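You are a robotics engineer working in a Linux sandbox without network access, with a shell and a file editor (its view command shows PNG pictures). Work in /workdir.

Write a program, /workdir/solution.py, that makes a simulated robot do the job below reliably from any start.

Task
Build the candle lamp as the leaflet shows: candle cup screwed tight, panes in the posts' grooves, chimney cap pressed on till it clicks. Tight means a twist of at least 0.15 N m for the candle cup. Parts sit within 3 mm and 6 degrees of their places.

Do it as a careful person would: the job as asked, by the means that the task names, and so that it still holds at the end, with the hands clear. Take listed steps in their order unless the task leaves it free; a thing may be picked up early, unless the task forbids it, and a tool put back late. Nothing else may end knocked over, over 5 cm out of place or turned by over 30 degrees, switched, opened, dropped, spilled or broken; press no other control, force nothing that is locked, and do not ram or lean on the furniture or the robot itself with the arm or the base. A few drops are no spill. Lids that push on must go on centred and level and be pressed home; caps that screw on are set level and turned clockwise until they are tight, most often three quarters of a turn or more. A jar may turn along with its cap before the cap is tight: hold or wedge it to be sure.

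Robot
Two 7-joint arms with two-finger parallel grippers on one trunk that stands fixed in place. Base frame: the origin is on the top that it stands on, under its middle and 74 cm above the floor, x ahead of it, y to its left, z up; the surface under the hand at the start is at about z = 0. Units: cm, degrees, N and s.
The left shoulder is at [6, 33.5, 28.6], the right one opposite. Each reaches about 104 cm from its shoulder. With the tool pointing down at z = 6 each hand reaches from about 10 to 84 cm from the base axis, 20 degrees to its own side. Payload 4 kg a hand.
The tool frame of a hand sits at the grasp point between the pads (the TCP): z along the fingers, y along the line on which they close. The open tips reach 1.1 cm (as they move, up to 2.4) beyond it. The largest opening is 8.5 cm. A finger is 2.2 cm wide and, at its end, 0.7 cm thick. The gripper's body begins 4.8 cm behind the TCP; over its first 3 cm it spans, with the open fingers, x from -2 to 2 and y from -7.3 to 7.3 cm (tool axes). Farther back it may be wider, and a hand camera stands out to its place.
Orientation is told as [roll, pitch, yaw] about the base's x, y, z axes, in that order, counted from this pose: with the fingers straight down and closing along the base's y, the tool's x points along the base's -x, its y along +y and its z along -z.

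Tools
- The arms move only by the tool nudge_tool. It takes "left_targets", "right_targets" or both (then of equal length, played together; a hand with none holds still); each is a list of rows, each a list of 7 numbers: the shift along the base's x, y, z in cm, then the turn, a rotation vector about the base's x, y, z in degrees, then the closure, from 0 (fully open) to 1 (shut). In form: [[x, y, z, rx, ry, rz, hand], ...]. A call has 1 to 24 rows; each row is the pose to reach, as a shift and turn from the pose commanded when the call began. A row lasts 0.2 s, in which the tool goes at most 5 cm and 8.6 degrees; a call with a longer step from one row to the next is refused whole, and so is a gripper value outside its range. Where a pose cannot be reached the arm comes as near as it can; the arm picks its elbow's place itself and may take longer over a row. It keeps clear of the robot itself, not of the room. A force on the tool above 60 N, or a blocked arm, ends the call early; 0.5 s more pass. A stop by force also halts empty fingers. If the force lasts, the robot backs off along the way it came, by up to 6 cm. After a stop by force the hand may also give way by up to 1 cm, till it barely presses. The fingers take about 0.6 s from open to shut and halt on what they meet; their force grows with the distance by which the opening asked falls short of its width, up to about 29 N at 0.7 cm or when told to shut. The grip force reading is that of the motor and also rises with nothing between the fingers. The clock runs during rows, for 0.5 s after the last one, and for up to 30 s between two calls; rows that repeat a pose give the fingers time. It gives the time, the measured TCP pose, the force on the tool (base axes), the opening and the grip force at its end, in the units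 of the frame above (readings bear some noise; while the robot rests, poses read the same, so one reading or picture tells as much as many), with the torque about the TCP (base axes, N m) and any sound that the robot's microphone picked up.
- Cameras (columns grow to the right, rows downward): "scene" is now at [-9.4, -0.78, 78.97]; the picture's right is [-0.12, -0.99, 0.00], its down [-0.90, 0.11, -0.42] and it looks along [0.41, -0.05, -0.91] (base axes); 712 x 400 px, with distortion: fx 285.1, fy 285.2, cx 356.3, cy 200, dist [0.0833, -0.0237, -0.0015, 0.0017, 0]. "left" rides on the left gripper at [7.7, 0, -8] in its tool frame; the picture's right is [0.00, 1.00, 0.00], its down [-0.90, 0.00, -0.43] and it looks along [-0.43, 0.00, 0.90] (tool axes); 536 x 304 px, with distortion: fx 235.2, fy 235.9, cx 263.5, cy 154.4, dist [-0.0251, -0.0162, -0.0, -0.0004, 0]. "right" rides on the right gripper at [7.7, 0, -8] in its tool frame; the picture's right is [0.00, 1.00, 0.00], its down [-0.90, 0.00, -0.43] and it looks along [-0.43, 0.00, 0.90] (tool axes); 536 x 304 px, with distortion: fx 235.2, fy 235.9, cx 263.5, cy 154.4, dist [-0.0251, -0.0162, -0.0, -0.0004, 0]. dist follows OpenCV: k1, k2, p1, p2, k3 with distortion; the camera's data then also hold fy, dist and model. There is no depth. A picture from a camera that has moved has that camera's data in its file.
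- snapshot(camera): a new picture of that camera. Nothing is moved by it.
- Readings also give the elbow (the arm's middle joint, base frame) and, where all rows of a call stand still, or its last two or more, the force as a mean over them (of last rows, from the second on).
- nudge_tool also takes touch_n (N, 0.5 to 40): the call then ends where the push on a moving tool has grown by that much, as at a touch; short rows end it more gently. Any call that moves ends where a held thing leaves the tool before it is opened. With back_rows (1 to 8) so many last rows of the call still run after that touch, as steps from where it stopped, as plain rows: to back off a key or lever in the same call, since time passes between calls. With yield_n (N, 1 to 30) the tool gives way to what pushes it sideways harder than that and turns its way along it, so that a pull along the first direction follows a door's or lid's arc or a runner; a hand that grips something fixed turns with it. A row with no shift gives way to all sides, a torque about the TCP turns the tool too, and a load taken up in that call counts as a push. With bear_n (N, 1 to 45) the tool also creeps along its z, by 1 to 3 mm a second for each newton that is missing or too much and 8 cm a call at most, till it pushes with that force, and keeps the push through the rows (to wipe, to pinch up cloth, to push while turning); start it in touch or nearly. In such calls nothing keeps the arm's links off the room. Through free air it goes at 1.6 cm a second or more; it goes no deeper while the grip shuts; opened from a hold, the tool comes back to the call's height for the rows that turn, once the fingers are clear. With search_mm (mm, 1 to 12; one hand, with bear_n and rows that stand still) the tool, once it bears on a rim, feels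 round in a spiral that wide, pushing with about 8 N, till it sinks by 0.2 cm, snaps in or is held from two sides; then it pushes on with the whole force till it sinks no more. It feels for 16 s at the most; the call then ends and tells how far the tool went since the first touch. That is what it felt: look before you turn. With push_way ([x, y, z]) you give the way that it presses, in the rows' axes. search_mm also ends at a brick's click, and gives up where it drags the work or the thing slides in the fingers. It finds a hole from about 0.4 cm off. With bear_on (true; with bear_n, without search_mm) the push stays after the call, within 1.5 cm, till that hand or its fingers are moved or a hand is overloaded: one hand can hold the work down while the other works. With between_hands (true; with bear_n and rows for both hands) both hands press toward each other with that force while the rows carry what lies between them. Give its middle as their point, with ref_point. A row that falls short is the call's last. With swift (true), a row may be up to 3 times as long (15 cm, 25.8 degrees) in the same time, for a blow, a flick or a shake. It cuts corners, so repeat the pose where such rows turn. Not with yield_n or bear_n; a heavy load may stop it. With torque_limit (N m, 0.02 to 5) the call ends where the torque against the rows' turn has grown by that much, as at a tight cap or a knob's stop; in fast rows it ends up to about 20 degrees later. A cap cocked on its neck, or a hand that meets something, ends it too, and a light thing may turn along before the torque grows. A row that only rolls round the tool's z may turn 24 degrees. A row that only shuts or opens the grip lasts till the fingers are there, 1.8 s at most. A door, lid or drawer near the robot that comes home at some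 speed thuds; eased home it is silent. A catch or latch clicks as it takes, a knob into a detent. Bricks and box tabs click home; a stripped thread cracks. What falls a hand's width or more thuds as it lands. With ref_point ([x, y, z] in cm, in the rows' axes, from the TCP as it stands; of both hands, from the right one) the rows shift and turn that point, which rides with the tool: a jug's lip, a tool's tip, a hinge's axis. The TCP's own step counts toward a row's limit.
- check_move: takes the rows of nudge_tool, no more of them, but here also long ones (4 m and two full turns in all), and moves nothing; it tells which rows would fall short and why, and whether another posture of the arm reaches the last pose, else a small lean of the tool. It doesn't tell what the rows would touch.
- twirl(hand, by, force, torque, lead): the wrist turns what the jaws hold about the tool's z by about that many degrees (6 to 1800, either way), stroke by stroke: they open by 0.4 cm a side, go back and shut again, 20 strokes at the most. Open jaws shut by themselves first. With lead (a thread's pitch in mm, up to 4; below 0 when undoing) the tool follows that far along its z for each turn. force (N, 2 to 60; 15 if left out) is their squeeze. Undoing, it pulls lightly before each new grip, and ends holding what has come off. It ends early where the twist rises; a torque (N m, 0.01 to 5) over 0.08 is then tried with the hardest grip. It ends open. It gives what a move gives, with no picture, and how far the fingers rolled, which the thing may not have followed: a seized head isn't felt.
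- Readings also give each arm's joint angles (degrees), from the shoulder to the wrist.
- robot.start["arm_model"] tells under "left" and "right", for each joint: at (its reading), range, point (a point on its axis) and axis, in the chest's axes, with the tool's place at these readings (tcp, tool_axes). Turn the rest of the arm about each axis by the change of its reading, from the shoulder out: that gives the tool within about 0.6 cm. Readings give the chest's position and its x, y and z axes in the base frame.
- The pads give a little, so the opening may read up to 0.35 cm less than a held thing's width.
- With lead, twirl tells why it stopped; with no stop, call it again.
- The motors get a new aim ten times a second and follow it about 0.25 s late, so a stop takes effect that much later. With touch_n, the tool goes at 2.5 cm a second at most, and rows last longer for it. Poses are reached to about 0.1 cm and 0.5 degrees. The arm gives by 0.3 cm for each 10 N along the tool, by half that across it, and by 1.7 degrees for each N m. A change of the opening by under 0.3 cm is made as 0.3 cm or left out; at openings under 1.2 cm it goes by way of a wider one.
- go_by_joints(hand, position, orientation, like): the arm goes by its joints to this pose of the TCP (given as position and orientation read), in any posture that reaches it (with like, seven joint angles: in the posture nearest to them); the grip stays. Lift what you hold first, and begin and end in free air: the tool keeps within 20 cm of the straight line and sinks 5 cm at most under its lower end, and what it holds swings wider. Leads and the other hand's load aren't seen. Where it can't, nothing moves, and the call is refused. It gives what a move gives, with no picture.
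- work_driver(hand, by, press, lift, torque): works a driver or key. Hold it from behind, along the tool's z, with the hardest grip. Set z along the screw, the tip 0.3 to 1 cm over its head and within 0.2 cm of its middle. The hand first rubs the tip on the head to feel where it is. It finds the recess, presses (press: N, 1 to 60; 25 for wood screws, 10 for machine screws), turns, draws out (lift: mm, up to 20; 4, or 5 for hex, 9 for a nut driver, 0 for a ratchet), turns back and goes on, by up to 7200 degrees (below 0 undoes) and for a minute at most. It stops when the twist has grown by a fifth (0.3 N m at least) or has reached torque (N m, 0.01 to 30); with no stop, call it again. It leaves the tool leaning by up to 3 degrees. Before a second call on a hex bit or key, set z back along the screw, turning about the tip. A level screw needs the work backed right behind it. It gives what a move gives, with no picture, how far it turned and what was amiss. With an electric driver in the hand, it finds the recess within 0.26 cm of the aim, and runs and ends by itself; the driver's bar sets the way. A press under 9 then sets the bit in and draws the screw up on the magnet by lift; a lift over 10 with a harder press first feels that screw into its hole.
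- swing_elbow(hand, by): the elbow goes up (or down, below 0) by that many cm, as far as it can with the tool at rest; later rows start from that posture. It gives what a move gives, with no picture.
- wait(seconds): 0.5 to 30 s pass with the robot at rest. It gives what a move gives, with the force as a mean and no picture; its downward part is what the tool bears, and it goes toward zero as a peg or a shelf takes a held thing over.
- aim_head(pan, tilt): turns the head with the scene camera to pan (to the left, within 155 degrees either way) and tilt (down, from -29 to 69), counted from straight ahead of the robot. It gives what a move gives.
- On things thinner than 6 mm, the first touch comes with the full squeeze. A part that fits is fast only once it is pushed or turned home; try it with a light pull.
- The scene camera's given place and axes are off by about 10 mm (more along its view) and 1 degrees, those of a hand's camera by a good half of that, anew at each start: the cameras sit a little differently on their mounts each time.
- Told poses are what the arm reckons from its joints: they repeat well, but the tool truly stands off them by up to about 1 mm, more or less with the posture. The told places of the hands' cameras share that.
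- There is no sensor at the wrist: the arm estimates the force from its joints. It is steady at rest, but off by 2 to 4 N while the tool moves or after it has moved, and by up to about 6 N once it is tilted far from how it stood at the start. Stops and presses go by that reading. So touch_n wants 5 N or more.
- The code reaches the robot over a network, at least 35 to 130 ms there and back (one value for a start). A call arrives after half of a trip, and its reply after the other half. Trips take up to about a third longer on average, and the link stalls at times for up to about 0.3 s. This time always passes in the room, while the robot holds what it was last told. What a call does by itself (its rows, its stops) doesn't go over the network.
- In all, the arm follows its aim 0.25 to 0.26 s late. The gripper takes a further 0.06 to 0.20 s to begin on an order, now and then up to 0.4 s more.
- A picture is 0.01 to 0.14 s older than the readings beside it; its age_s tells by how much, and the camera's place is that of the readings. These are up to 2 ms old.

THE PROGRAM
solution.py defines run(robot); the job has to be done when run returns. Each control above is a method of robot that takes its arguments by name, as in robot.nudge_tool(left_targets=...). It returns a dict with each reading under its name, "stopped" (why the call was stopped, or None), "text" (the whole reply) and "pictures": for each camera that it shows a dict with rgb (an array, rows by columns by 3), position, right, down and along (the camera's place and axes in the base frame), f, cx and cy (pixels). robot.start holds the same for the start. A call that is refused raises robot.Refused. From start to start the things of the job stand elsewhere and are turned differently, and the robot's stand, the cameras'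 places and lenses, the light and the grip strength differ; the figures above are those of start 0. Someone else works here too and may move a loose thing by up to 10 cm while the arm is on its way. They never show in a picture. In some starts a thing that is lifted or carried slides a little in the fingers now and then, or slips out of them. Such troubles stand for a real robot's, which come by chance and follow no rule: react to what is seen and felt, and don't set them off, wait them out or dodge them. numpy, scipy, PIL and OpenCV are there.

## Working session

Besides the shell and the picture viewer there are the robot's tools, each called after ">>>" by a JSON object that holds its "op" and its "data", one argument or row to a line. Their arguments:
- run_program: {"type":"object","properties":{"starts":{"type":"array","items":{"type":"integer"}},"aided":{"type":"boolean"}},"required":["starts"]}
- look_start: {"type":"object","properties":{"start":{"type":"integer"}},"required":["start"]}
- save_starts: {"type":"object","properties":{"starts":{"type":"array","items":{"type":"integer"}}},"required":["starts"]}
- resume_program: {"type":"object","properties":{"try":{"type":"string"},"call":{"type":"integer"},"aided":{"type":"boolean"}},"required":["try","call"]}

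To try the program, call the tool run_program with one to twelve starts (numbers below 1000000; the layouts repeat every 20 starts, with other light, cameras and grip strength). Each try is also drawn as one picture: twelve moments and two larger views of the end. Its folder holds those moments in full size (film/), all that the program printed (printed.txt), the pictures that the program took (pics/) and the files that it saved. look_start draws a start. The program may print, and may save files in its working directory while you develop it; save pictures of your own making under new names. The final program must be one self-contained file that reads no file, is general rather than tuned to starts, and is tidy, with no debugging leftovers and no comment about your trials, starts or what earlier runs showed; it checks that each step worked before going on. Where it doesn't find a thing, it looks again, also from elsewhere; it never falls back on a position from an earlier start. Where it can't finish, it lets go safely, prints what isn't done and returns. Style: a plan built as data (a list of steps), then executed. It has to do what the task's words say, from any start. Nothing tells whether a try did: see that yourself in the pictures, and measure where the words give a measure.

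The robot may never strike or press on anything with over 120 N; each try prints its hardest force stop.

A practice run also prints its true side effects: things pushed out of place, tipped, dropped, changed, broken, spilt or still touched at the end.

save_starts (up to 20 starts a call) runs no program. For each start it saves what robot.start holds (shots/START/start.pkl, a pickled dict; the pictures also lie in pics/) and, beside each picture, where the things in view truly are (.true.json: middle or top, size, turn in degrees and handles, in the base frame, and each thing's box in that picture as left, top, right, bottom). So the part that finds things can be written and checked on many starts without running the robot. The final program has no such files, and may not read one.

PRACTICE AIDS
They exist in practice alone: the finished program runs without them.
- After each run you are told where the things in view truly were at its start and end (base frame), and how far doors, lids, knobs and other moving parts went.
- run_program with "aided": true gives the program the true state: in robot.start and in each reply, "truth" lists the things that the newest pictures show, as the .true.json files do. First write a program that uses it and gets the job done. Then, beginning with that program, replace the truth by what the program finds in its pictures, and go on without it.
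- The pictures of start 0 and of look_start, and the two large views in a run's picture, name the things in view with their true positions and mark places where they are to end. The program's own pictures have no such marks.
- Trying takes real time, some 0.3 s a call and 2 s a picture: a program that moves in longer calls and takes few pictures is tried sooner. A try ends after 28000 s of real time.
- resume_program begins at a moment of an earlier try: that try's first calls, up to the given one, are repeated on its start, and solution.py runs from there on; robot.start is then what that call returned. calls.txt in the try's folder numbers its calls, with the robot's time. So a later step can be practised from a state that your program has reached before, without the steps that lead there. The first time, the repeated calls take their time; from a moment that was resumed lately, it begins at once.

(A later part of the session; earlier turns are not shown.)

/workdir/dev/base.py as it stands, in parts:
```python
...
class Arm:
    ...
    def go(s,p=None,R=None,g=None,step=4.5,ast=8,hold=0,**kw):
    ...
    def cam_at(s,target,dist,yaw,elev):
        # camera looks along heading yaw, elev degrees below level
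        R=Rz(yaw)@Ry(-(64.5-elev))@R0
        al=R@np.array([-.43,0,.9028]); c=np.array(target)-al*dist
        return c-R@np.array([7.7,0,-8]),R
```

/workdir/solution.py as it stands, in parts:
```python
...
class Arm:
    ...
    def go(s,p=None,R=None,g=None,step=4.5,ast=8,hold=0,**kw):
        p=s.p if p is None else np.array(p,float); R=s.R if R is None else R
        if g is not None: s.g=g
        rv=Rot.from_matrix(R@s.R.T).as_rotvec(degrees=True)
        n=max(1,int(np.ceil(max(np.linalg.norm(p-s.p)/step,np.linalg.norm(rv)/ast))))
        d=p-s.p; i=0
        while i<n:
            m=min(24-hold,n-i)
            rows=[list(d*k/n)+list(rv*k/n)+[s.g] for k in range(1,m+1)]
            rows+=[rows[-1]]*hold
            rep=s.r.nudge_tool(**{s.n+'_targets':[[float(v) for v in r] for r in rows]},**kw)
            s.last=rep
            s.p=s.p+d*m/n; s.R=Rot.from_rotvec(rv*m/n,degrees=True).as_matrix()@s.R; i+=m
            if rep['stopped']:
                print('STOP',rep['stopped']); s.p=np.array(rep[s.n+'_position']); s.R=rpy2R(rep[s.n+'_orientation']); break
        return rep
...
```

View /tmp/z.png

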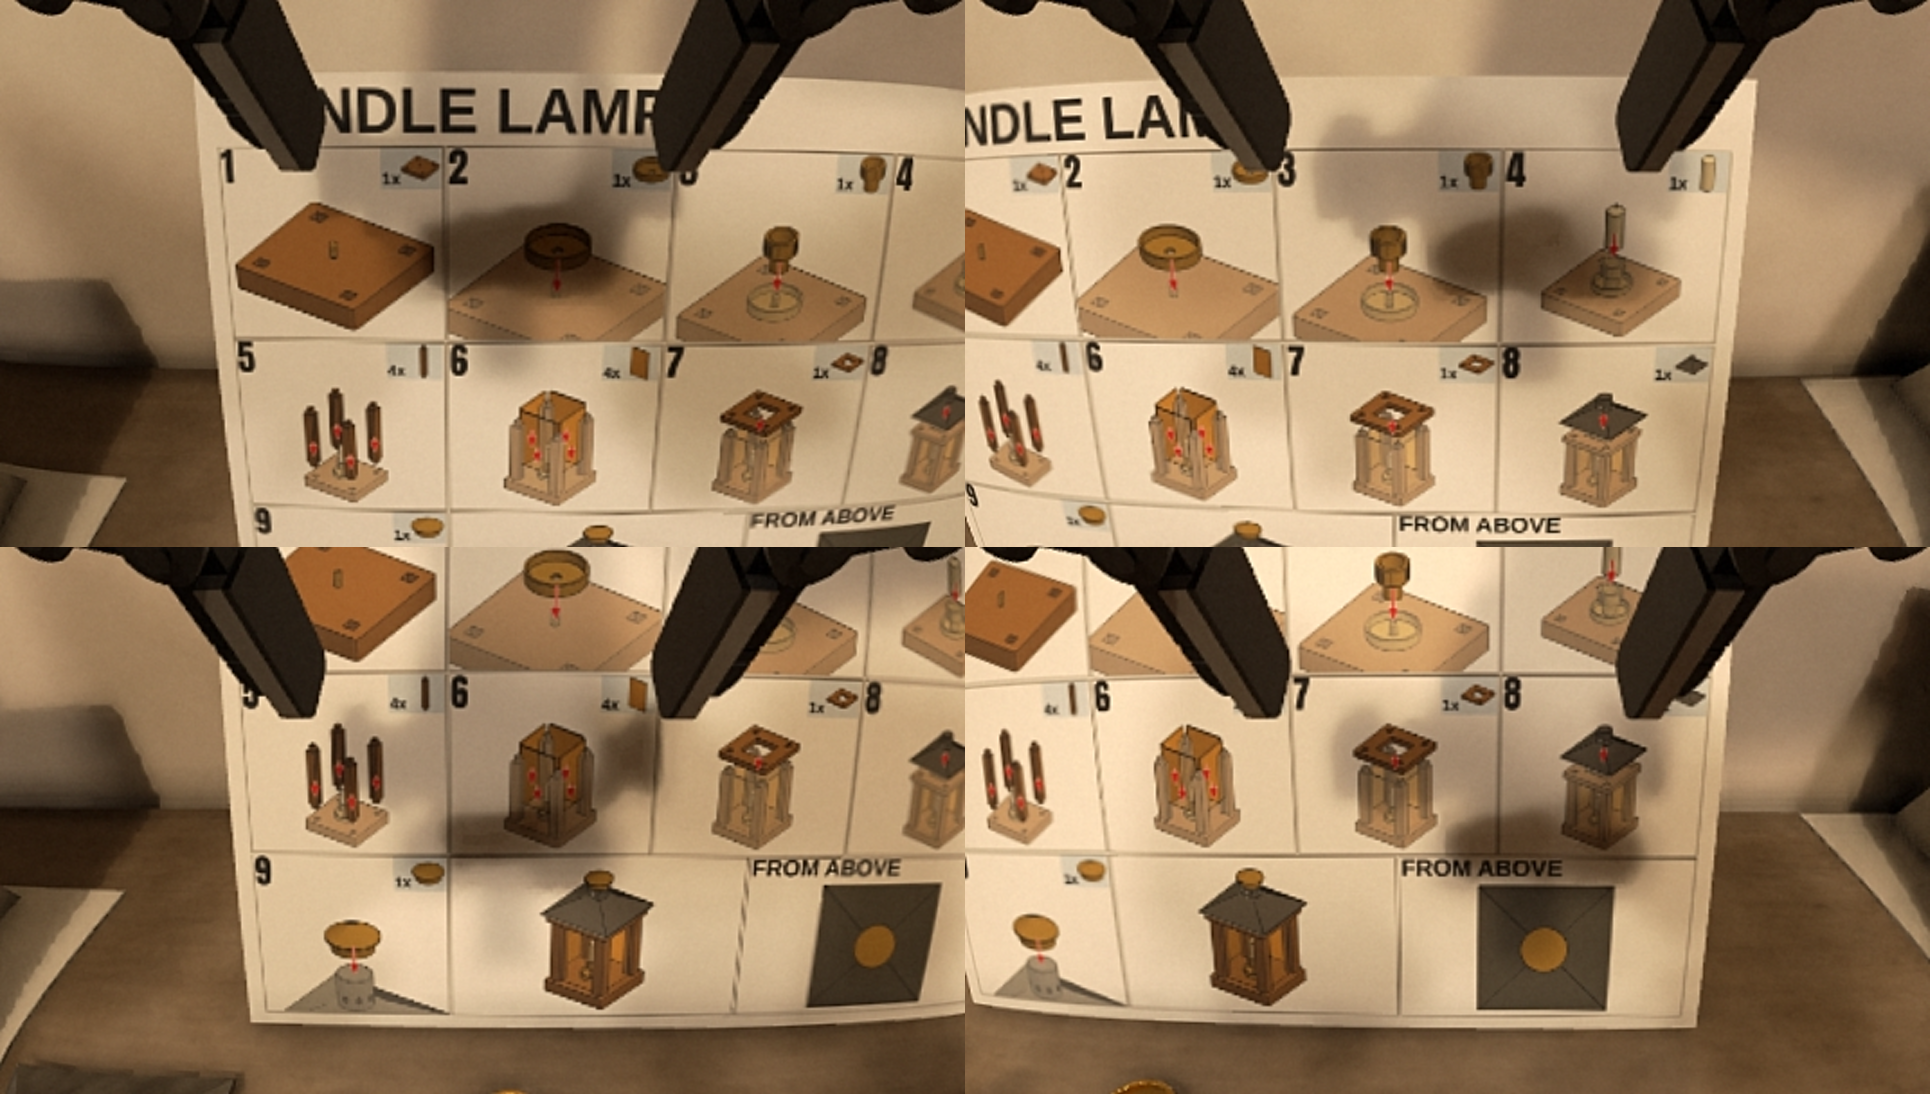

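View /workdir/runs/003_start6/film.png

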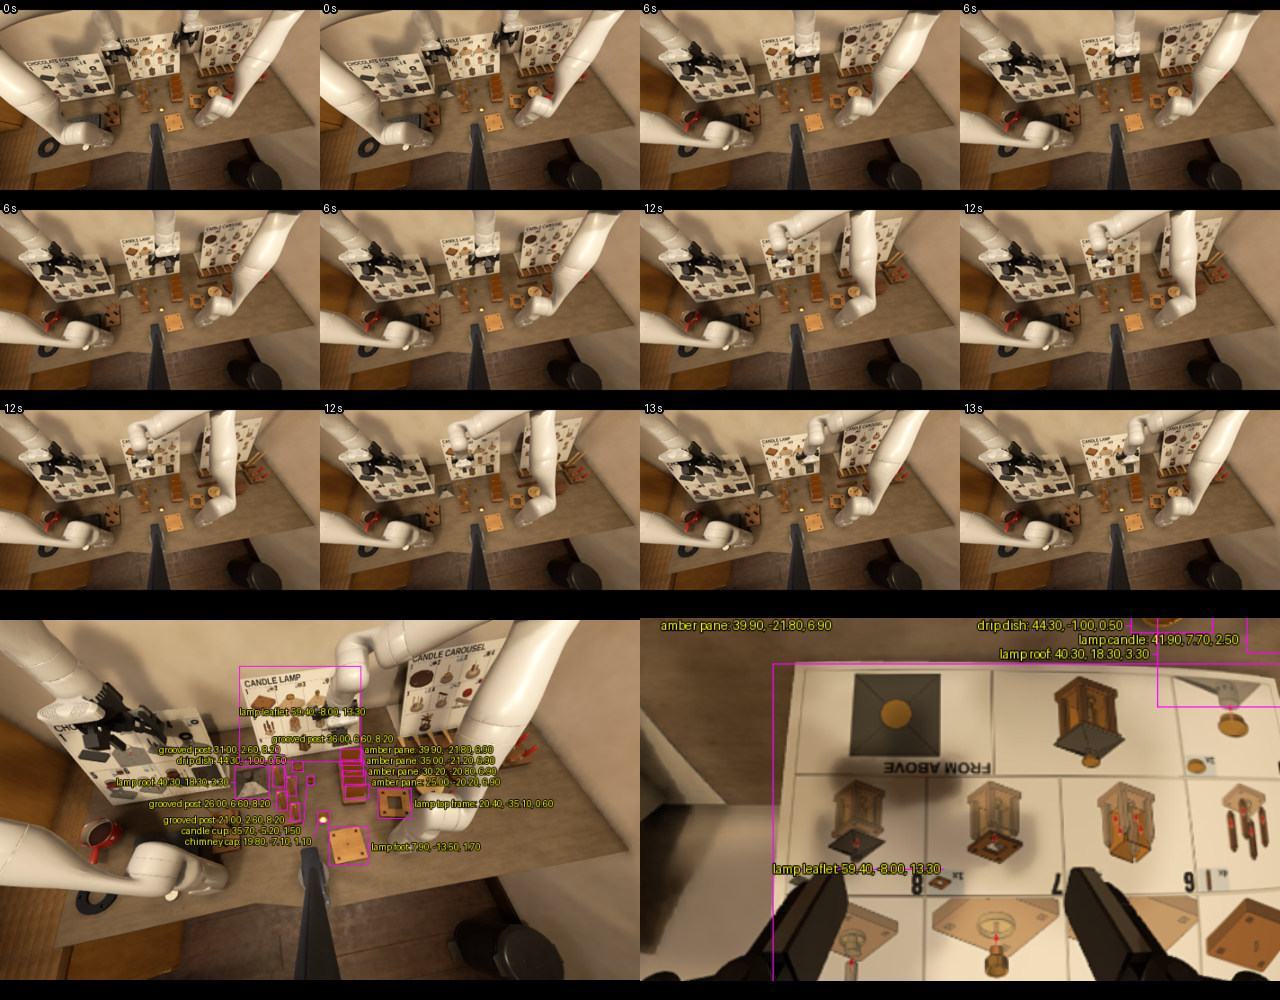

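```bash
cd /workdir/dev && cat > ex2.py <<'E'
def run(robot):
    L=Arm(robot,'left'); Rr=Arm(robot,'right')
    shots={}
    def shot(a,name):
        r=robot.snapshot(camera=a.n); shots[name]=(r['pictures'][a.n],r.get('truth'),a.last[a.n+'_position'],a.last[a.n+'_orientation']); return r
    L.go([30,45,35])
    def view(name,t,d,yaw,el,safe=26):
        p,R=Rr.cam_at(t,d,yaw,el)
        if Rr.p[2]<safe: Rr.go([Rr.p[0],Rr.p[1],safe])
        Rr.go([p[0],p[1],max(safe,p[2])],R)
        rep=Rr.go(p,R,hold=2); print(name,p.round(1),rep['right_position'],rep['right_orientation'],rep['right_joint angles'],rep.get("right joints allow a turn about the tool's z of"))
        shot(Rr,name)
    Rr.go([35,-20,32])
    foot=[29.5,0.6,2]
    foot=[7.9,-13.5,2]
    view('foot0',foot,16,0,64.5); view('foot1',foot,16,0,90); view('foot2',foot,16,-90,64.5);view('foot3',foot,16,-170,64.5); view('foot4',foot,16,-90,45)
    view('cap0',[19.8,-7.1,1],13.5,-30,64.5); view('cap1',[19.8,-7.1,1],14,60,45)
    view('frame0',[20.4,-35.1,1],16,0,64.5); view('frame1',[20.4,-35.1,1],16,0,90)
    view('pane0',[25,-20.2,11],15,0,64.5); view('pane1',[32,-21,12.5],17,0,90); view('pane2',[30,-21,8],22,80,45); view('pane3',[25,-20.2,5],22,0,40)
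    view('cup0',[35.7,-5.2,2],13.5,0,64.5); view('cup1',[35.7,-5.2,2],13,0,85);
    view('dish0',[44.3,-1,0.5],14,0,85);
    view('post0',[21,2.6,14],13,0,64.5); view('post1',[26,4,15],13,0,90); view('post2',[23,4,8],24,20,40); view('post3',[26,4,13],16,90,45); view('post4',[31,4,15],13,0,90)
    view('roof0',[40.3,18.3,4],17,0,70); view('roof1',[40.3,18.3,4],18,0,90);view('roof2',[40.3,18.3,4],20,0,50)
    Rr.go([Rr.p[0],Rr.p[1],30])
    pickle.dump(shots,open('shots.pkl','wb'))
E
cat base.py ex2.py > ../solution.py; cat ../runs/003_start6/pics/005_right.json; python3 - <<'E'
import pickle,numpy as np
for s in range(20):
    p=pickle.load(open(f'/workdir/shots/{s}/start.pkl','rb'))['pictures']
    print(s,[(p[c]['f'],p[c]['fy'],p[c]['cx'],p[c]['cy'],p[c]['dist'].tolist(),p[c]['model']) for c in ('left','scene')], p['right']['dist'])
E
```

```text
{"position": [34.31, -7.99, 31.58], "right": [-0.0026, 1.0, -0.0026], "down": [0.6181, 0.0037, 0.7861], "along": [0.7861, 0.0004, -0.6181], "f": 235.2, "cx": 263.5, "cy": 154.4, "fy": 235.9, "dist": [-0.0251, -0.0162, -0.0, -0.0004, 0], "model": "radial", "age_s": 0.048}0 [(235.2, 235.9, 263.5, 154.4, [-0.0251, -0.0162, -0.0, -0.0004, 0.0], 'radial'), (285.1, 285.2, 356.3, 200.0, [0.0833, -0.0237, -0.0015, 0.0017, 0.0], 'radial')] [-0.0251 -0.0162 -0.     -0.0004  0.    ]
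1 [(235.2, 235.9, 263.5, 154.4, [-0.0251, -0.0162, -0.0, -0.0004, 0.0], 'radial'), (241.2, 241.2, 356.3, 200.0, [0.0833, -0.0237, -0.0015, 0.0017, 0.0], 'radial')] [-0.0251 -0.0162 -0.     -0.0004  0.    ]
2 [(235.2, 235.9, 263.5, 154.4, [-0.0251, -0.0162, -0.0, -0.0004, 0.0], 'radial'), (235.5, 235.5, 356.3, 200.0, [0.0833, -0.0237, -0.0015, 0.0017, 0.0], 'radial')] [-0.0251 -0.0162 -0.     -0.0004  0.    ]
3 [(235.2, 235.9, 263.5, 154.4, [-0.0251, -0.0162, -0.0, -0.0004, 0.0], 'radial'), (238.9, 238.9, 356.3, 200.0, [0.0833, -0.0237, -0.0015, 0.0017, 0.0], 'radial')] [-0.0251 -0.0162 -0.     -0.0004  0.    ]
4 [(235.2, 235.9, 263.5, 154.4, [-0.0251, -0.0162, -0.0, -0.0004, 0.0], 'radial'), (313.7, 313.8, 356.3, 200.0, [0.0833, -0.0237, -0.0015, 0.0017, 0.0], 'radial')] [-0.0251 -0.0162 -0.     -0.0004  0.    ]
5 [(235.2, 235.9, 263.5, 154.4, [-0.0251, -0.0162, -0.0, -0.0004, 0.0], 'radial'), (294.0, 294.1, 356.3, 200.0, [0.0833, -0.0237, -0.0015, 0.0017, 0.0], 'radial')] [-0.0251 -0.0162 -0.     -0.0004  0.    ]
6 [(235.2, 235.9, 263.5, 154.4, [-0.0251, -0.0162, -0.0, -0.0004, 0.0], 'radial'), (249.1, 249.1, 356.3, 200.0, [0.0833, -0.0237, -0.0015, 0.0017, 0.0], 'radial')] [-0.0251 -0.0162 -0.     -0.0004  0.    ]
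7 [(235.2, 235.9, 263.5, 154.4, [-0.0251, -0.0162, -0.0, -0.0004, 0.0], 'radial'), (259.5, 259.6, 356.3, 200.0, [0.0833, -0.0237, -0.0015, 0.0017, 0.0], 'radial')] [-0.0251 -0.0162 -0.     -0.0004  0.    ]
8 [(235.2, 235.9, 263.5, 154.4, [-0.0251, -0.0162, -0.0, -0.0004, 0.0], 'radial'), (291.9, 291.9, 356.3, 200.0, [0.0833, -0.0237, -0.0015, 0.0017, 0.0], 'radial')] [-0.0251 -0.0162 -0.     -0.0004  0.    ]
9 [(235.2, 235.9, 263.5, 154.4, [-0.0251, -0.0162, -0.0, -0.0004, 0.0], 'radial'), (238.3, 238.3, 356.3, 200.0, [0.0833, -0.0237, -0.0015, 0.0017, 0.0], 'radial')] [-0.0251 -0.0162 -0.     -0.0004  0.    ]
10 [(235.2, 235.9, 263.5, 154.4, [-0.0251, -0.0162, -0.0, -0.0004, 0.0], 'radial'), (285.1, 285.2, 356.3, 200.0, [0.0833, -0.0237, -0.0015, 0.0017, 0.0], 'radial')] [-0.0251 -0.0162 -0.     -0.0004  0.    ]
11 [(235.2, 235.9, 263.5, 154.4, [-0.0251, -0.0162, -0.0, -0.0004, 0.0], 'radial'), (235.6, 235.6, 356.3, 200.0, [0.0833, -0.0237, -0.0015, 0.0017, 0.0], 'radial')] [-0.0251 -0.0162 -0.     -0.0004  0.    ]
12 [(235.2, 235.9, 263.5, 154.4, [-0.0251, -0.0162, -0.0, -0.0004, 0.0], 'radial'), (244.9, 244.9, 356.3, 200.0, [0.0833, -0.0237, -0.0015, 0.0017, 0.0], 'radial')] [-0.0251 -0.0162 -0.     -0.0004  0.    ]
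13 [(235.2, 235.9, 263.5, 154.4, [-0.0251, -0.0162, -0.0, -0.0004, 0.0], 'radial'), (240.8, 240.8, 356.3, 200.0, [0.0833, -0.0237, -0.0015, 0.0017, 0.0], 'radial')] [-0.0251 -0.0162 -0.     -0.0004  0.    ]
14 [(235.2, 235.9, 263.5, 154.4, [-0.0251, -0.0162, -0.0, -0.0004, 0.0], 'radial'), (302.2, 302.2, 356.3, 200.0, [0.0833, -0.0237, -0.0015, 0.0017, 0.0], 'radial')] [-0.0251 -0.0162 -0.     -0.0004  0.    ]
15 [(235.2, 235.9, 263.5, 154.4, [-0.0251, -0.0162, -0.0, -0.0004, 0.0], 'radial'), (271.0, 271.0, 356.3, 200.0, [0.0833, -0.0237, -0.0015, 0.0017, 0.0], 'radial')] [-0.0251 -0.0162 -0.     -0.0004  0.    ]
16 [(235.2, 235.9, 263.5, 154.4, [-0.0251, -0.0162, -0.0, -0.0004, 0.0], 'radial'), (271.0, 271.0, 356.3, 200.0, [0.0833, -0.0237, -0.0015, 0.0017, 0.0], 'radial')] [-0.0251 -0.0162 -0.     -0.0004  0.    ]
17 [(235.2, 235.9, 263.5, 154.4, [-0.0251, -0.0162, -0.0, -0.0004, 0.0], 'radial'), (285.1, 285.2, 356.3, 200.0, [0.0833, -0.0237, -0.0015, 0.0017, 0.0], 'radial')] [-0.0251 -0.0162 -0.     -0.0004  0.    ]
18 [(235.2, 235.9, 263.5, 154.4, [-0.0251, -0.0162, -0.0, -0.0004, 0.0], 'radial'), (262.6, 262.6, 356.3, 200.0, [0.0833, -0.0237, -0.0015, 0.0017, 0.0], 'radial')] [-0.0251 -0.0162 -0.     -0.0004  0.    ]
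19 [(235.2, 235.9, 263.5, 154.4, [-0.0251, -0.0162, -0.0, -0.0004, 0.0], 'radial'), (272.8, 272.9, 356.3, 200.0, [0.0833, -0.0237, -0.0015, 0.0017, 0.0], 'radial')] [-0.0251 -0.0162 -0.     -0.0004  0.    ]
```

>>> {"op": "run_program", "data": {
  "starts": [6],
  "aided": true
}}

```text
start 6: the program ran to its end; ended at 139 s after 98 calls; force stops 0; side effects: none; picture: runs/004_start6/film.png
truly, at the start (base frame, cm): lamp foot middle [7.9, -13.5, 1.7], turned 91.0 degrees; drip dish middle [44.3, -1.0, 0.5], turned -63.0 degrees; lamp candle middle [41.9, 7.7, 2.5], turned 149.0 degrees; grooved post middle [21.0, 2.6, 8.2], turned 90.0 degrees; grooved post middle [26.0, 6.6, 8.2], turned 180.0 degrees; grooved post middle [31.0, 2.6, 8.2], turned 90.0 degrees; grooved post middle [36.0, 6.6, 8.2], turned 90.0 degrees; amber pane middle [25.0, -20.2, 6.9], turned -96.0 degrees; amber pane middle [30.2, -20.8, 6.9], turned -96.0 degrees; amber pane middle [35.0, -21.2, 6.9], turned -96.0 degrees; amber pane middle [39.9, -21.8, 6.9], turned -96.0 degrees; lamp top frame middle [20.4, -35.1, 0.6], turned -103.0 degrees; lamp roof middle [40.3, 18.3, 3.3], turned -88.0 degrees; candle cup middle [35.7, -5.2, 1.5], turned -167.0 degrees; chimney cap middle [19.8, -7.1, 1.1], turned -154.0 degrees; lamp leaflet middle [59.4, -8.0, 13.3], turned -90.0 degrees
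truly, at the end (base frame, cm): lamp foot middle [7.9, -13.5, 1.7], turned 91.0 degrees; drip dish middle [44.3, -1.0, 0.5], turned -63.0 degrees; lamp candle middle [41.9, 7.7, 2.5], turned 149.0 degrees; grooved post middle [21.0, 2.6, 8.2], turned 90.0 degrees; grooved post middle [26.0, 6.6, 8.2], turned 180.0 degrees; grooved post middle [31.0, 2.6, 8.2], turned 90.0 degrees; grooved post middle [36.0, 6.6, 8.2], turned 90.0 degrees; amber pane middle [25.0, -20.2, 6.9], turned -96.0 degrees; amber pane middle [30.2, -20.8, 6.9], turned -96.0 degrees; amber pane middle [35.0, -21.2, 6.9], turned -96.0 degrees; amber pane middle [39.9, -21.8, 6.9], turned -96.0 degrees; lamp top frame middle [20.4, -35.1, 0.6], turned -103.0 degrees; lamp roof middle [40.3, 18.3, 3.3], turned -88.0 degrees; candle cup middle [35.7, -5.2, 1.5], turned -167.0 degrees; chimney cap middle [19.8, -7.1, 1.1], turned -154.0 degrees; fondue fork middle [26.6, 30.8, 9.3], turned -90.0 degrees
] [7.97, -11.95, 11.31] [-0.1, -19.8, -90.0] [-45.5, -46.9, -100.1, 126.3, -36.8, 68.3, 59.6] [10.0, -160.0]
cap0 [21.4 -8.   5.2] [21.53, -7.93, 8.18] [0.2, -0.3, -29.9] [-86.0, -30.9, -126.6, 131.3, -42.9, 36.9, 141.8] [100.0, -70.0]
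cap1 [19.8 -7.1  5.9] [19.94, -6.79, 12.63] [0.1, -19.5, 59.9] [2.4, 35.8, -86.0, 145.0, 80.9, 43.1, 90.0] [290.0, -90.0]
frame0 [ 21.2 -35.1   7.4] [21.34, -34.81, 22.35] [-0.1, 0.1, 0.0] [-66.3, 57.8, -135.6, 135.1, 36.2, 92.9, 95.9] [10.0, -40.0]
frame1 [ 23.9 -35.1   6.5] [24.0, -34.82, 21.36] [0.0, 25.4, 0.0] [-60.2, 44.0, -91.7, 119.0, 27.7, 87.2, 131.9] [360.0, -90.0]
pane0 [ 26.2 -20.2  16.5] [26.32, -19.98, 31.48] [-0.1, 0.1, 0.2] [-70.1, 18.0, -119.6, 111.5, 16.0, 78.2, 126.0] [320.0, -120.0]
pane1 [ 35.5 -21.   19. ] [35.61, -20.77, 33.87] [0.0, 25.4, -0.1] [-23.5, 34.0, -68.9, 81.2, 13.6, 103.9, 134.2] [350.0, -70.0]
pane2 [ 29.  -26.5  18.6] [29.1, -26.29, 33.48] [-0.1, -19.6, 80.1] [-53.3, 63.6, -143.0, 114.5, 40.4, 98.5, 172.6] [360.0, -20.0]
pane3 [ 18.5 -20.2  15.1] [18.59, -19.97, 29.97] [0.0, -24.5, 0.3] [-67.7, 24.7, -162.8, 130.1, 32.1, 78.6, 75.7] [260.0, -160.0]
cup0 [37.6 -5.2  6.2] [37.7, -4.98, 21.04] [-0.1, -0.1, 0.2] [-102.8, -30.9, -121.8, 97.9, -28.1, 67.2, 168.9] [360.0, -20.0]
cup1 [39.  -5.2  4.8] [39.07, -4.89, 19.61] [-0.2, 20.3, 0.1] [-135.5, -36.8, -155.5, 81.7, -21.8, 84.5, 164.2] [360.0, -20.0]
dish0 [47.5 -1.   4.3] [39.97, -4.44, 19.12] [0.2, 20.5, 0.1] [-136.6, -38.2, -156.4, 79.9, -22.1, 84.7, 164.1] [360.0, -20.0]
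post0 [23.1  2.6 17.7] [15.61, -0.9, 32.54] [0.2, -0.1, -0.1] [-84.2, -4.9, -151.0, 98.6, -2.4, 77.0, 113.5] [290.0, -60.0]
post1 [29.5  4.  17.5] [21.99, 0.5, 32.29] [0.1, 25.4, 0.1] [-106.1, -23.8, -137.8, 84.3, -29.1, 100.0, 149.4] [340.0, -30.0]
post2 [15.4  1.2 19.4] [7.94, -2.25, 34.15] [0.0, -24.6, 20.0] [-40.1, 2.4, -148.0, 107.4, 26.8, 75.3, 85.1] [260.0, -90.0]
post3 [26.   2.6 19.3] [18.47, -0.92, 34.16] [-0.1, -19.5, 90.1] [-12.7, 38.5, -119.7, 109.1, 40.3, 74.1, 157.0] [360.0, -50.0]
post4 [34.5  4.  17.5] [26.94, 0.56, 32.3] [0.1, 25.5, 0.0] [8.7, 40.0, -69.5, 76.8, 12.5, 94.2, 105.1] [320.0, -110.0]
roof0 [41.4 18.3 11.3] [33.84, 14.82, 26.08] [0.0, 5.4, 0.1] [34.0, 48.4, -57.5, 59.8, 33.7, 90.1, 99.4] [310.0, -90.0]
roof1 [43.8 18.3 11.5] [34.58, 14.58, 26.35] [1.7, 10.8, 0.5] [42.5, 42.0, -24.9, 57.5, 6.0, 87.1, 117.7] [320.0, -70.0]
roof2 [36.9 18.3 13.5] [27.65, 14.65, 28.39] [1.4, -29.2, 0.7] [70.5, 26.3, -17.3, 85.5, 39.3, 69.9, 81.1] [300.0, -100.0]
```

```bash
cd /workdir/runs/004_start6; head -12 printed.txt; cat calls.txt | head -30
```

```text
foot0 [  8.7 -13.5   8.4] [8.83, -13.42, 10.59] [-0.2, 0.2, -0.1] [-49.4, -18.4, -112.9, 144.8, -33.1, 32.5, 144.1] [250.0, -50.0]
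foot1 [ 11.4 -13.5   7.5] [11.49, -13.48, 9.55] [0.2, 25.6, 0.0] [19.3, 28.2, -34.3, 136.5, -8.0, 35.8, 134.6] [360.0, -160.0]
foot2 [  7.9 -14.3   8.4] [7.98, -14.17, 11.42] [-0.1, -0.4, -90.1] [-33.5, -32.0, -86.4, 144.8, -45.2, 47.8, 72.0] [270.0, -140.0]
foot3 [  7.1 -13.6   8.4] [7.14, -13.52, 11.46] [0.1, 0.0, -170.0] [-40.8, -65.5, -61.3, 144.3, -53.1, 85.2, 19.9] [50.0, -230.0]
foot4 [  7.9 -12.1   8.3] [7.97, -11.95, 11.31] [-0.1, -19.8, -90.0] [-45.5, -46.9, -100.1, 126.3, -36.8, 68.3, 59.6] [10.0, -160.0]
cap0 [21.4 -8.   5.2] [21.53, -7.93, 8.18] [0.2, -0.3, -29.9] [-86.0, -30.9, -126.6, 131.3, -42.9, 36.9, 141.8] [100.0, -70.0]
cap1 [19.8 -7.1  5.9] [19.94, -6.79, 12.63] [0.1, -19.5, 59.9] [2.4, 35.8, -86.0, 145.0, 80.9, 43.1, 90.0] [290.0, -90.0]
frame0 [ 21.2 -35.1   7.4] [21.34, -34.81, 22.35] [-0.1, 0.1, 0.0] [-66.3, 57.8, -135.6, 135.1, 36.2, 92.9, 95.9] [10.0, -40.0]
frame1 [ 23.9 -35.1   6.5] [24.0, -34.82, 21.36] [0.0, 25.4, 0.0] [-60.2, 44.0, -91.7, 119.0, 27.7, 87.2, 131.9] [360.0, -90.0]
pane0 [ 26.2 -20.2  16.5] [26.32, -19.98, 31.48] [-0.1, 0.1, 0.2] [-70.1, 18.0, -119.6, 111.5, 16.0, 78.2, 126.0] [320.0, -120.0]
pane1 [ 35.5 -21.   19. ] [35.61, -20.77, 33.87] [0.0, 25.4, -0.1] [-23.5, 34.0, -68.9, 81.2, 13.6, 103.9, 134.2] [350.0, -70.0]
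pane2 [ 29.  -26.5  18.6] [29.1, -26.29, 33.48] [-0.1, -19.6, 80.1] [-53.3, 63.6, -143.0, 114.5, 40.4, 98.5, 172.6] [360.0, -20.0]
1 4.9 s nudge_tool
2 6.5 s nudge_tool
3 9.2 s nudge_tool
4 11.8 s nudge_tool
5 11.8 s snapshot
6 13.9 s nudge_tool
7 16.1 s nudge_tool
8 18.8 s nudge_tool
9 18.9 s snapshot
10 20.4 s nudge_tool
11 23.4 s nudge_tool
12 25.3 s nudge_tool
13 25.3 s snapshot
14 26.8 s nudge_tool
15 29.5 s nudge_tool
16 31.3 s nudge_tool
17 31.4 s snapshot
18 32.8 s nudge_tool
19 35.5 s nudge_tool
20 37.3 s nudge_tool
21 37.3 s snapshot
22 38.7 s nudge_tool
23 40.9 s nudge_tool
24 42.9 s nudge_tool
25 43.0 s snapshot
26 44.7 s nudge_tool
27 47.7 s nudge_tool
28 50.0 s nudge_tool
29 50.1 s snapshot
30 51.8 s nudge_tool
```

```bash
cd /workdir; cat > dev/mont.py <<'E'
import pickle,cv2,numpy as np,sys
from PIL import Image
def mont(ims,cols,out='/tmp/z.png',scale=1.0,labels=None):
    ims=[cv2.resize(np.ascontiguousarray(i),None,fx=scale,fy=scale,interpolation=cv2.INTER_CUBIC) for i in ims]
    h=max(i.shape[0] for i in ims); w=max(i.shape[1] for i in ims)
    rows=(len(ims)+cols-1)//cols
    g=np.zeros((rows*h,cols*w,3),np.uint8)
    for k,i in enumerate(ims):
        if i.ndim==2: i=np.dstack([i]*3)
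        if labels: cv2.putText(i,str(labels[k]),(3,14),cv2.FONT_HERSHEY_SIMPLEX,.5,(0,255,255),1)
        g[k//cols*h:k//cols*h+i.shape[0],k%cols*w:k%cols*w+i.shape[1]]=i
    Image.fromarray(g).save(out)
if __name__=='__main__':
    d=pickle.load(open(sys.argv[1],'rb'))
    names=sys.argv[4:] or list(d)
    mont([d[n][0]['rgb'] for n in names],int(sys.argv[2]),scale=float(sys.argv[3]),labels=names)
E
python3 dev/mont.py runs/004_start6/shots.pkl 3 1.2 foot0 foot1 foot2 foot3 foot4 cap0 cap1 frame1 pane2
```

```text
(no output)
```

View /tmp/z.png

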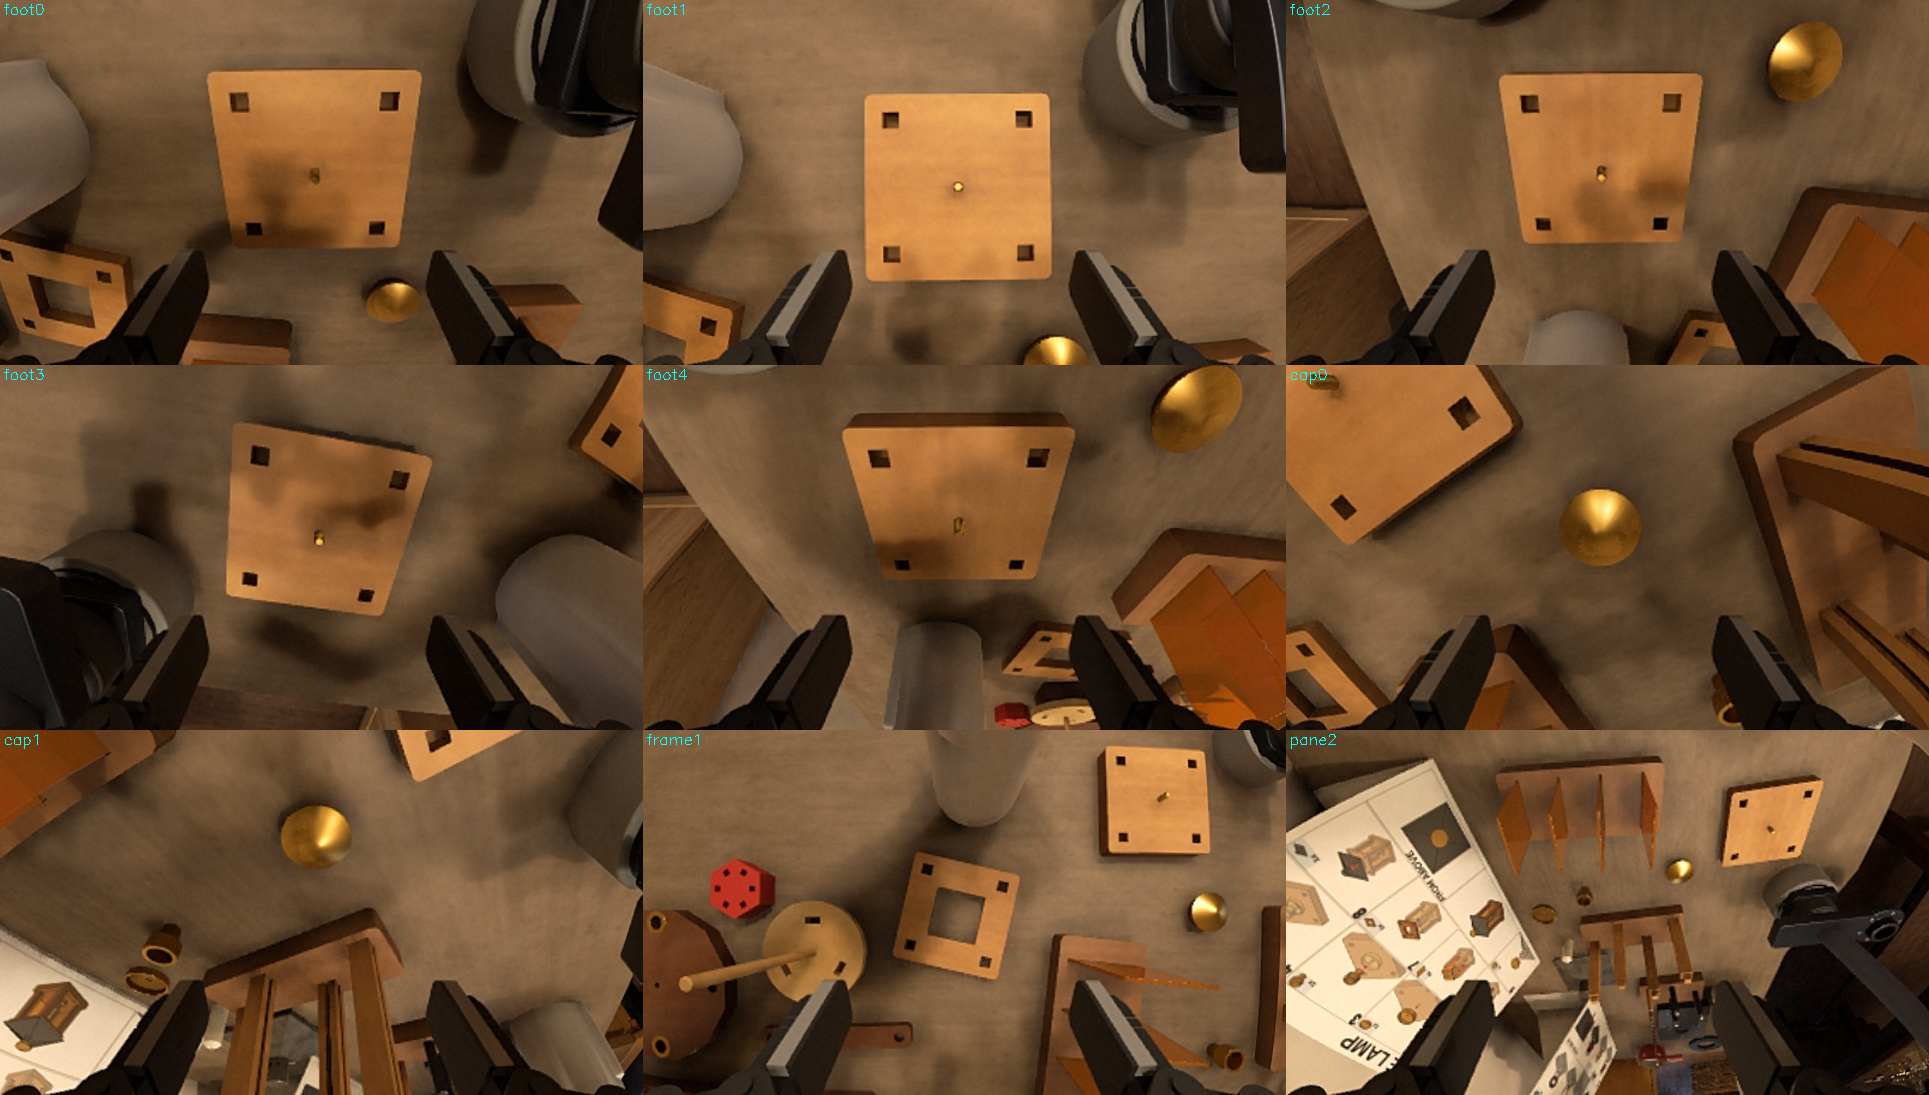

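```bash
cd /workdir/dev && cat > base.py <<'E'
import numpy as np, cv2, pickle
from scipy.spatial.transform import Rotation as Rot
np.set_printoptions(precision=2,suppress=True,linewidth=200)
R0=np.diag([-1.,1,-1])
def rpy2R(o): return Rot.from_euler('xyz',o,degrees=True).as_matrix()@R0
def Rz(a): return Rot.from_euler('z',a,degrees=True).as_matrix()
def Ry(a): return Rot.from_euler('y',a,degrees=True).as_matrix()
def Rx(a): return Rot.from_euler('x',a,degrees=True).as_matrix()
SEEN=set()
class Arm:
    def __init__(s,robot,name):
        s.r=robot; s.n=name; s.g=0.; s.read(robot.start)
        if s.last[name+'_grip_width']<8.3: s.g=1.
    def read(s,rep):
        s.last=rep; s.p=np.array(rep[s.n+'_position'],float); s.R=rpy2R(rep[s.n+'_orientation']); s.w=rep[s.n+'_grip_width']; s.F=np.array(rep[s.n+'_contact_force']); s.T=np.array(rep[s.n+'_wrist_torque'])
        for k in rep:
            if k not in SEEN:
                if SEEN: print('   NEWKEY',repr(k),repr(rep[k])[:300])
        SEEN.update(rep.keys())
    def rows(s,rows,**kw):
        rep=s.r.nudge_tool(**{s.n+'_targets':[[float(v) for v in r] for r in rows]},**kw); s.read(rep); return rep
    def go(s,p=None,R=None,g=None,step=4.5,ast=8,hold=0,**kw):
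        p=s.p if p is None else np.array(p,float); R=s.R if R is None else R
        if g is not None: s.g=g
        for _ in range(6):
            rv=Rot.from_matrix(R@s.R.T).as_rotvec(degrees=True)
            n=max(1,int(np.ceil(max(np.linalg.norm(p-s.p)/step,np.linalg.norm(rv)/ast))))
            d=p-s.p
            m=min(24-hold,n)
            rows=[list(d*k/n)+list(rv*k/n)+[s.g] for k in range(1,m+1)]
            rows+=[rows[-1]]*hold
            rep=s.rows(rows,**kw)
            if rep['stopped']: print('STOP',rep['stopped']); break
            if m==n: break
        if np.linalg.norm(p-s.p)>0.6 and not rep['stopped']: print('SHORT',p,s.p,rep['text'][-600:])
        return rep
    def rel(s,d=(0,0,0),rv=(0,0,0),g=None,n=1,hold=0,**kw):
        if g is not None: s.g=g
        rows=[list(np.array(d)*k/n)+list(np.array(rv)*k/n)+[s.g] for k in range(1,n+1)]
        return s.rows(rows+[rows[-1]]*hold,**kw)
    def st(s,tag=''):
        r=s.last; print(tag,'t',r['t'],s.p,r[s.n+'_orientation'],'w',s.w,'F',s.F,'T',s.T,'gf',r[s.n+'_finger_force'],'stop',r['stopped'],{k:v for k,v in r.items() if 'sound' in k or 'hear' in k})
    def cam_at(s,target,dist,yaw,elev):
        R=Rz(yaw)@Ry(-(64.5-elev))@R0
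        al=R@np.array([-.43,0,.9028]); c=np.array(target)-al*dist
        return c-R@np.array([7.7,0,-8]),R
    def shot(a,name):
        r=a.r.snapshot(camera=a.n); SHOTS[name]=(r['pictures'][a.n],r.get('truth'),a.last[a.n+'_position'],a.last[a.n+'_orientation'],a.w,a.n); pickle.dump(SHOTS,open('shots.pkl','wb')); return r
    def view(a,name,t,d,yaw,el,safe=24):
        p,R=a.cam_at(t,d,yaw,el)
        if a.p[2]<safe: a.go([a.p[0],a.p[1],safe])
        a.go([p[0],p[1],max(safe,p[2])],R)
        rep=a.go(p,R,hold=2); print(name,p,a.p,rep[a.n+'_joint angles'])
        a.shot(name)
SHOTS={}
E
cat > ex3.py <<'E'
def run(robot):
    L=Arm(robot,'left'); Rr=Arm(robot,'right')
    L.go([35,50,35])
    v=Rr.view
    Rr.go([35,-4,32])
    v('foot0',[29.5,.6,2],13.5,0,64.5); v('foot1',[29.5,.6,2],14,0,90); v('foot2',[29.5,.6,2],14,-90,64.5);v('foot3',[29.5,.6,2],14,170,64.5); 
    v('post0',[18.2,12.5,14.5],12,0,64.5); v('post1',[20.5,14.5,15],12.5,0,90); v('post2',[20,14,9],20,20,35); v('post3',[25,14,13.5],14,90,40); v('post4',[30.5,14.5,15],12.5,0,90);v('post5',[25,14,8],22,-30,40)
    v('pane0',[23.9,-11.3,11],14,0,64.5); v('pane1',[31,-11.3,12.5],14,0,90); v('pane2',[31,-11.3,8],20,-90,45); v('pane3',[23.9,-11.3,6],20,0,35)
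    v('cup0',[45.1,-9.6,2],12.5,-90,64.5); v('cup1',[45.1,-9.6,2],13,-90,88); v('cup2',[45.1,-9.6,2],14,-90,45)
    v('dish0',[43.1,9.2,0.5],13,90,88); v('dish1',[43.1,9.2,0.5],13,90,60)
    v('candle0',[42.7,1.4,3],14,90,55)
    v('roof0',[39.9,27.6,4],15,30,64.5); v('roof1',[39.9,27.6,4],16,30,90);v('roof2',[39.9,27.6,4],16,60,45)
    v('frame0',[9.3,-12.1,1],16,0,90)
    Rr.go([Rr.p[0],Rr.p[1],30])
    Rr.go([30,0,25],R0)
    for k in range(4):
        Rr.go([30,0,25],R0,hold=1); Rr.st('conv')
    for g in [0.2,0.4,0.6,0.7,0.8,0.9,1.0]:
        Rr.rel(g=g,hold=2); Rr.st(g)
        if g in (0.4,0.8,1.0): Rr.shot(f'g{g}')
E
cat base.py ex3.py > ../solution.py
```

```text
(no output)
```

>>> {"op": "run_program", "data": {
  "starts": [1],
  "aided": true
}}

```text
start 1: the program ran to its end; ended at 131 s after 113 calls; force stops 0; side effects: none; picture: runs/005_start1/film.png
truly, at the start (base frame, cm): lamp foot middle [29.5, 0.6, 1.7], turned -90.0 degrees; drip dish middle [43.1, 9.2, 0.5], turned -94.0 degrees; lamp candle middle [42.7, 1.4, 2.5], turned 77.0 degrees; grooved post middle [18.2, 12.5, 8.2], turned 92.0 degrees; grooved post middle [23.1, 16.7, 8.2], turned -178.0 degrees; grooved post middle [28.2, 12.8, 8.2], turned 92.0 degrees; grooved post middle [33.1, 17.0, 8.2], turned 92.0 degrees; amber pane middle [23.9, -11.3, 6.9], turned -90.0 degrees; amber pane middle [29.1, -11.3, 6.9], turned -90.0 degrees; amber pane middle [33.9, -11.3, 6.9], turned -90.0 degrees; amber pane middle [38.9, -11.3, 6.9], turned -90.0 degrees; lamp top frame middle [9.3, -12.1, 0.6], turned 80.0 degrees; lamp roof middle [39.9, 27.6, 3.3], turned 179.0 degrees; candle cup middle [45.1, -9.6, 1.5], turned 118.0 degrees; chimney cap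 middle [12.9, -0.3, 1.1], turned -134.0 degrees; fondue leaflet middle [49.5, 58.0, 13.3], turned -90.0 degrees
truly, at the end (base frame, cm): lamp foot middle [29.5, 0.6, 1.7], turned -90.0 degrees; drip dish middle [43.1, 9.2, 0.5], turned -94.0 degrees; lamp candle middle [42.7, 1.4, 2.5], turned 77.0 degrees; grooved post middle [18.2, 12.5, 8.2], turned 92.0 degrees; grooved post middle [23.1, 16.7, 8.2], turned -178.0 degrees; grooved post middle [28.2, 12.8, 8.2], turned 92.0 degrees; grooved post middle [33.1, 17.0, 8.2], turned 92.0 degrees; amber pane middle [23.9, -11.3, 6.9], turned -90.0 degrees; amber pane middle [29.1, -11.3, 6.9], turned -90.0 degrees; amber pane middle [33.9, -11.3, 6.9], turned -90.0 degrees; amber pane middle [38.9, -11.3, 6.9], turned -90.0 degrees; lamp top frame middle [9.3, -12.1, 0.6], turned 80.0 degrees; lamp roof middle [39.9, 27.6, 3.3], turned 179.0 degrees; candle cup middle [45.1, -9.6, 1.5], turned 118.0 degrees; chimney cap middle [12.9, -0.3, 1.1], turned -134.0 degrees; pane holder middle [31.5, -11.3, 1.4], turned -90.0 degrees
(row 1: joint 7 at its end (1 is at the shoulder); short by 1.6 cm and 7.0 degrees)
right joints allow a turn about the tool's z of: [0.0, -350.0]
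chest position: [-0.0, 0.01, 28.57]
chest axes: [[1.0, 0.0, 0.0], [0.0, 1.0, 0.0], [0.0, 0.0, 1.0]]
head pan, tilt: [-8.6, 61.5]
SHORT [42.94 29.36  9.46] [41.09 23.43 23.28] ht_orientation: [0.9, -1.8, 41.7]
right_contact_force: [-1.4, 0.6, 0.5]
right_wrist_torque: [0.11, -0.26, -0.15]
right_grip_width: 8.51
right_finger_force: 0.0
right_joint angles: [75.6, 69.5, 100.8, 36.6, -86.9, 110.9, -175.0]
right_elbow: [17.09, 5.1, 42.7]
right hand out of reach, approached as far as the arm can: row 1 (row 1: joint 7 at its end (1 is at the shoulder); short by 3.7 cm and 7.0 degrees)
right joints allow a turn about the tool's z of: [0.0, -350.0]
chest position: [-0.0, 0.01, 28.57]
chest axes: [[1.0, 0.0, 0.0], [0.0, 1.0, 0.0], [0.0, 0.0, 1.0]]
head pan, tilt: [-8.6, 61.5]
roof1 [42.94 29.36  9.46] [41.09 23.43 23.28] [75.6, 69.5, 100.8, 36.6, -86.9, 110.9, -175.0]
roof2 [39.21 26.41 10.35] [39.23 26.44 10.3 ] [94.4, 78.3, 94.1, 76.4, -92.6, 82.2, -136.9]
frame0 [ 12.81 -12.1    6.46] [ 12.86 -12.11   6.52] [97.1, 68.4, 89.9, 136.7, -59.3, 94.9, -144.3]
conv t 117.8 [29.96  0.05 24.97] [0.3, -0.6, 0.1] w 8.51 F [-1.2 -1.3  1.2] T [ 0.29 -0.3   0.09] gf 0.1 stop None {}
conv t 118.8 [30.05 -0.02 24.99] [-0.1, 0.0, 0.1] w 8.51 F [-1.2 -0.5  0.9] T [ 0.21 -0.31  0.04] gf 0.1 stop None {}
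conv t 119.8 [29.93  0.   25.  ] [-0.1, 0.0, 0.1] w 8.51 F [-0.8 -0.3  0.7] T [ 0.18 -0.16 -0.04] gf 0.0 stop None {}
conv t 120.8 [30.06 -0.   25.05] [0.1, 0.0, -0.2] w 8.51 F [-1.3  0.5  1.1] T [ 0.05 -0.07 -0.03] gf 0.2 stop None {}
0.2 t 122.3 [30.06  0.01 25.05] [0.1, 0.0, -0.2] w 6.78 F [-1.4  0.7  1. ] T [ 0.03 -0.09 -0.03] gf 0.1 stop None {}
0.4 t 123.9 [30.06  0.01 25.05] [0.1, 0.0, -0.2] w 5.12 F [-1.3  0.6  1.1] T [ 0.03 -0.09 -0.04] gf 0.0 stop None {}
0.6 t 125.6 [30.06  0.01 25.05] [0.1, 0.0, -0.2] w 3.39 F [-1.3  0.6  1. ] T [ 0.04 -0.09 -0.02] gf 0.0 stop None {}
0.7 t 127.0 [30.06  0.01 25.05] [0.1, 0.0, -0.2] w 2.53 F [-1.4  0.5  1. ] T [ 0.05 -0.1  -0.04] gf 0.0 stop None {}
0.8 t 128.3 [30.06  0.01 25.05] [0.1, 0.0, -0.2] w 1.73 F [-1.3  0.6  1. ] T [ 0.04 -0.1  -0.04] gf 0.0 stop None {}
0.9 t 129.9 [30.06 -0.   25.05] [0.1, 0.0, -0.2] w 0.83 F [-1.2  0.7  1.1] T [ 0.04 -0.09 -0.04] gf 0.1 stop None {}
1.0 t 131.2 [30.06 -0.   25.05] [0.1, 0.0, -0.2] w 0.0 F [-1.2  0.6  1.1] T [ 0.05 -0.07 -0.04] gf 27.6 stop None {}
```

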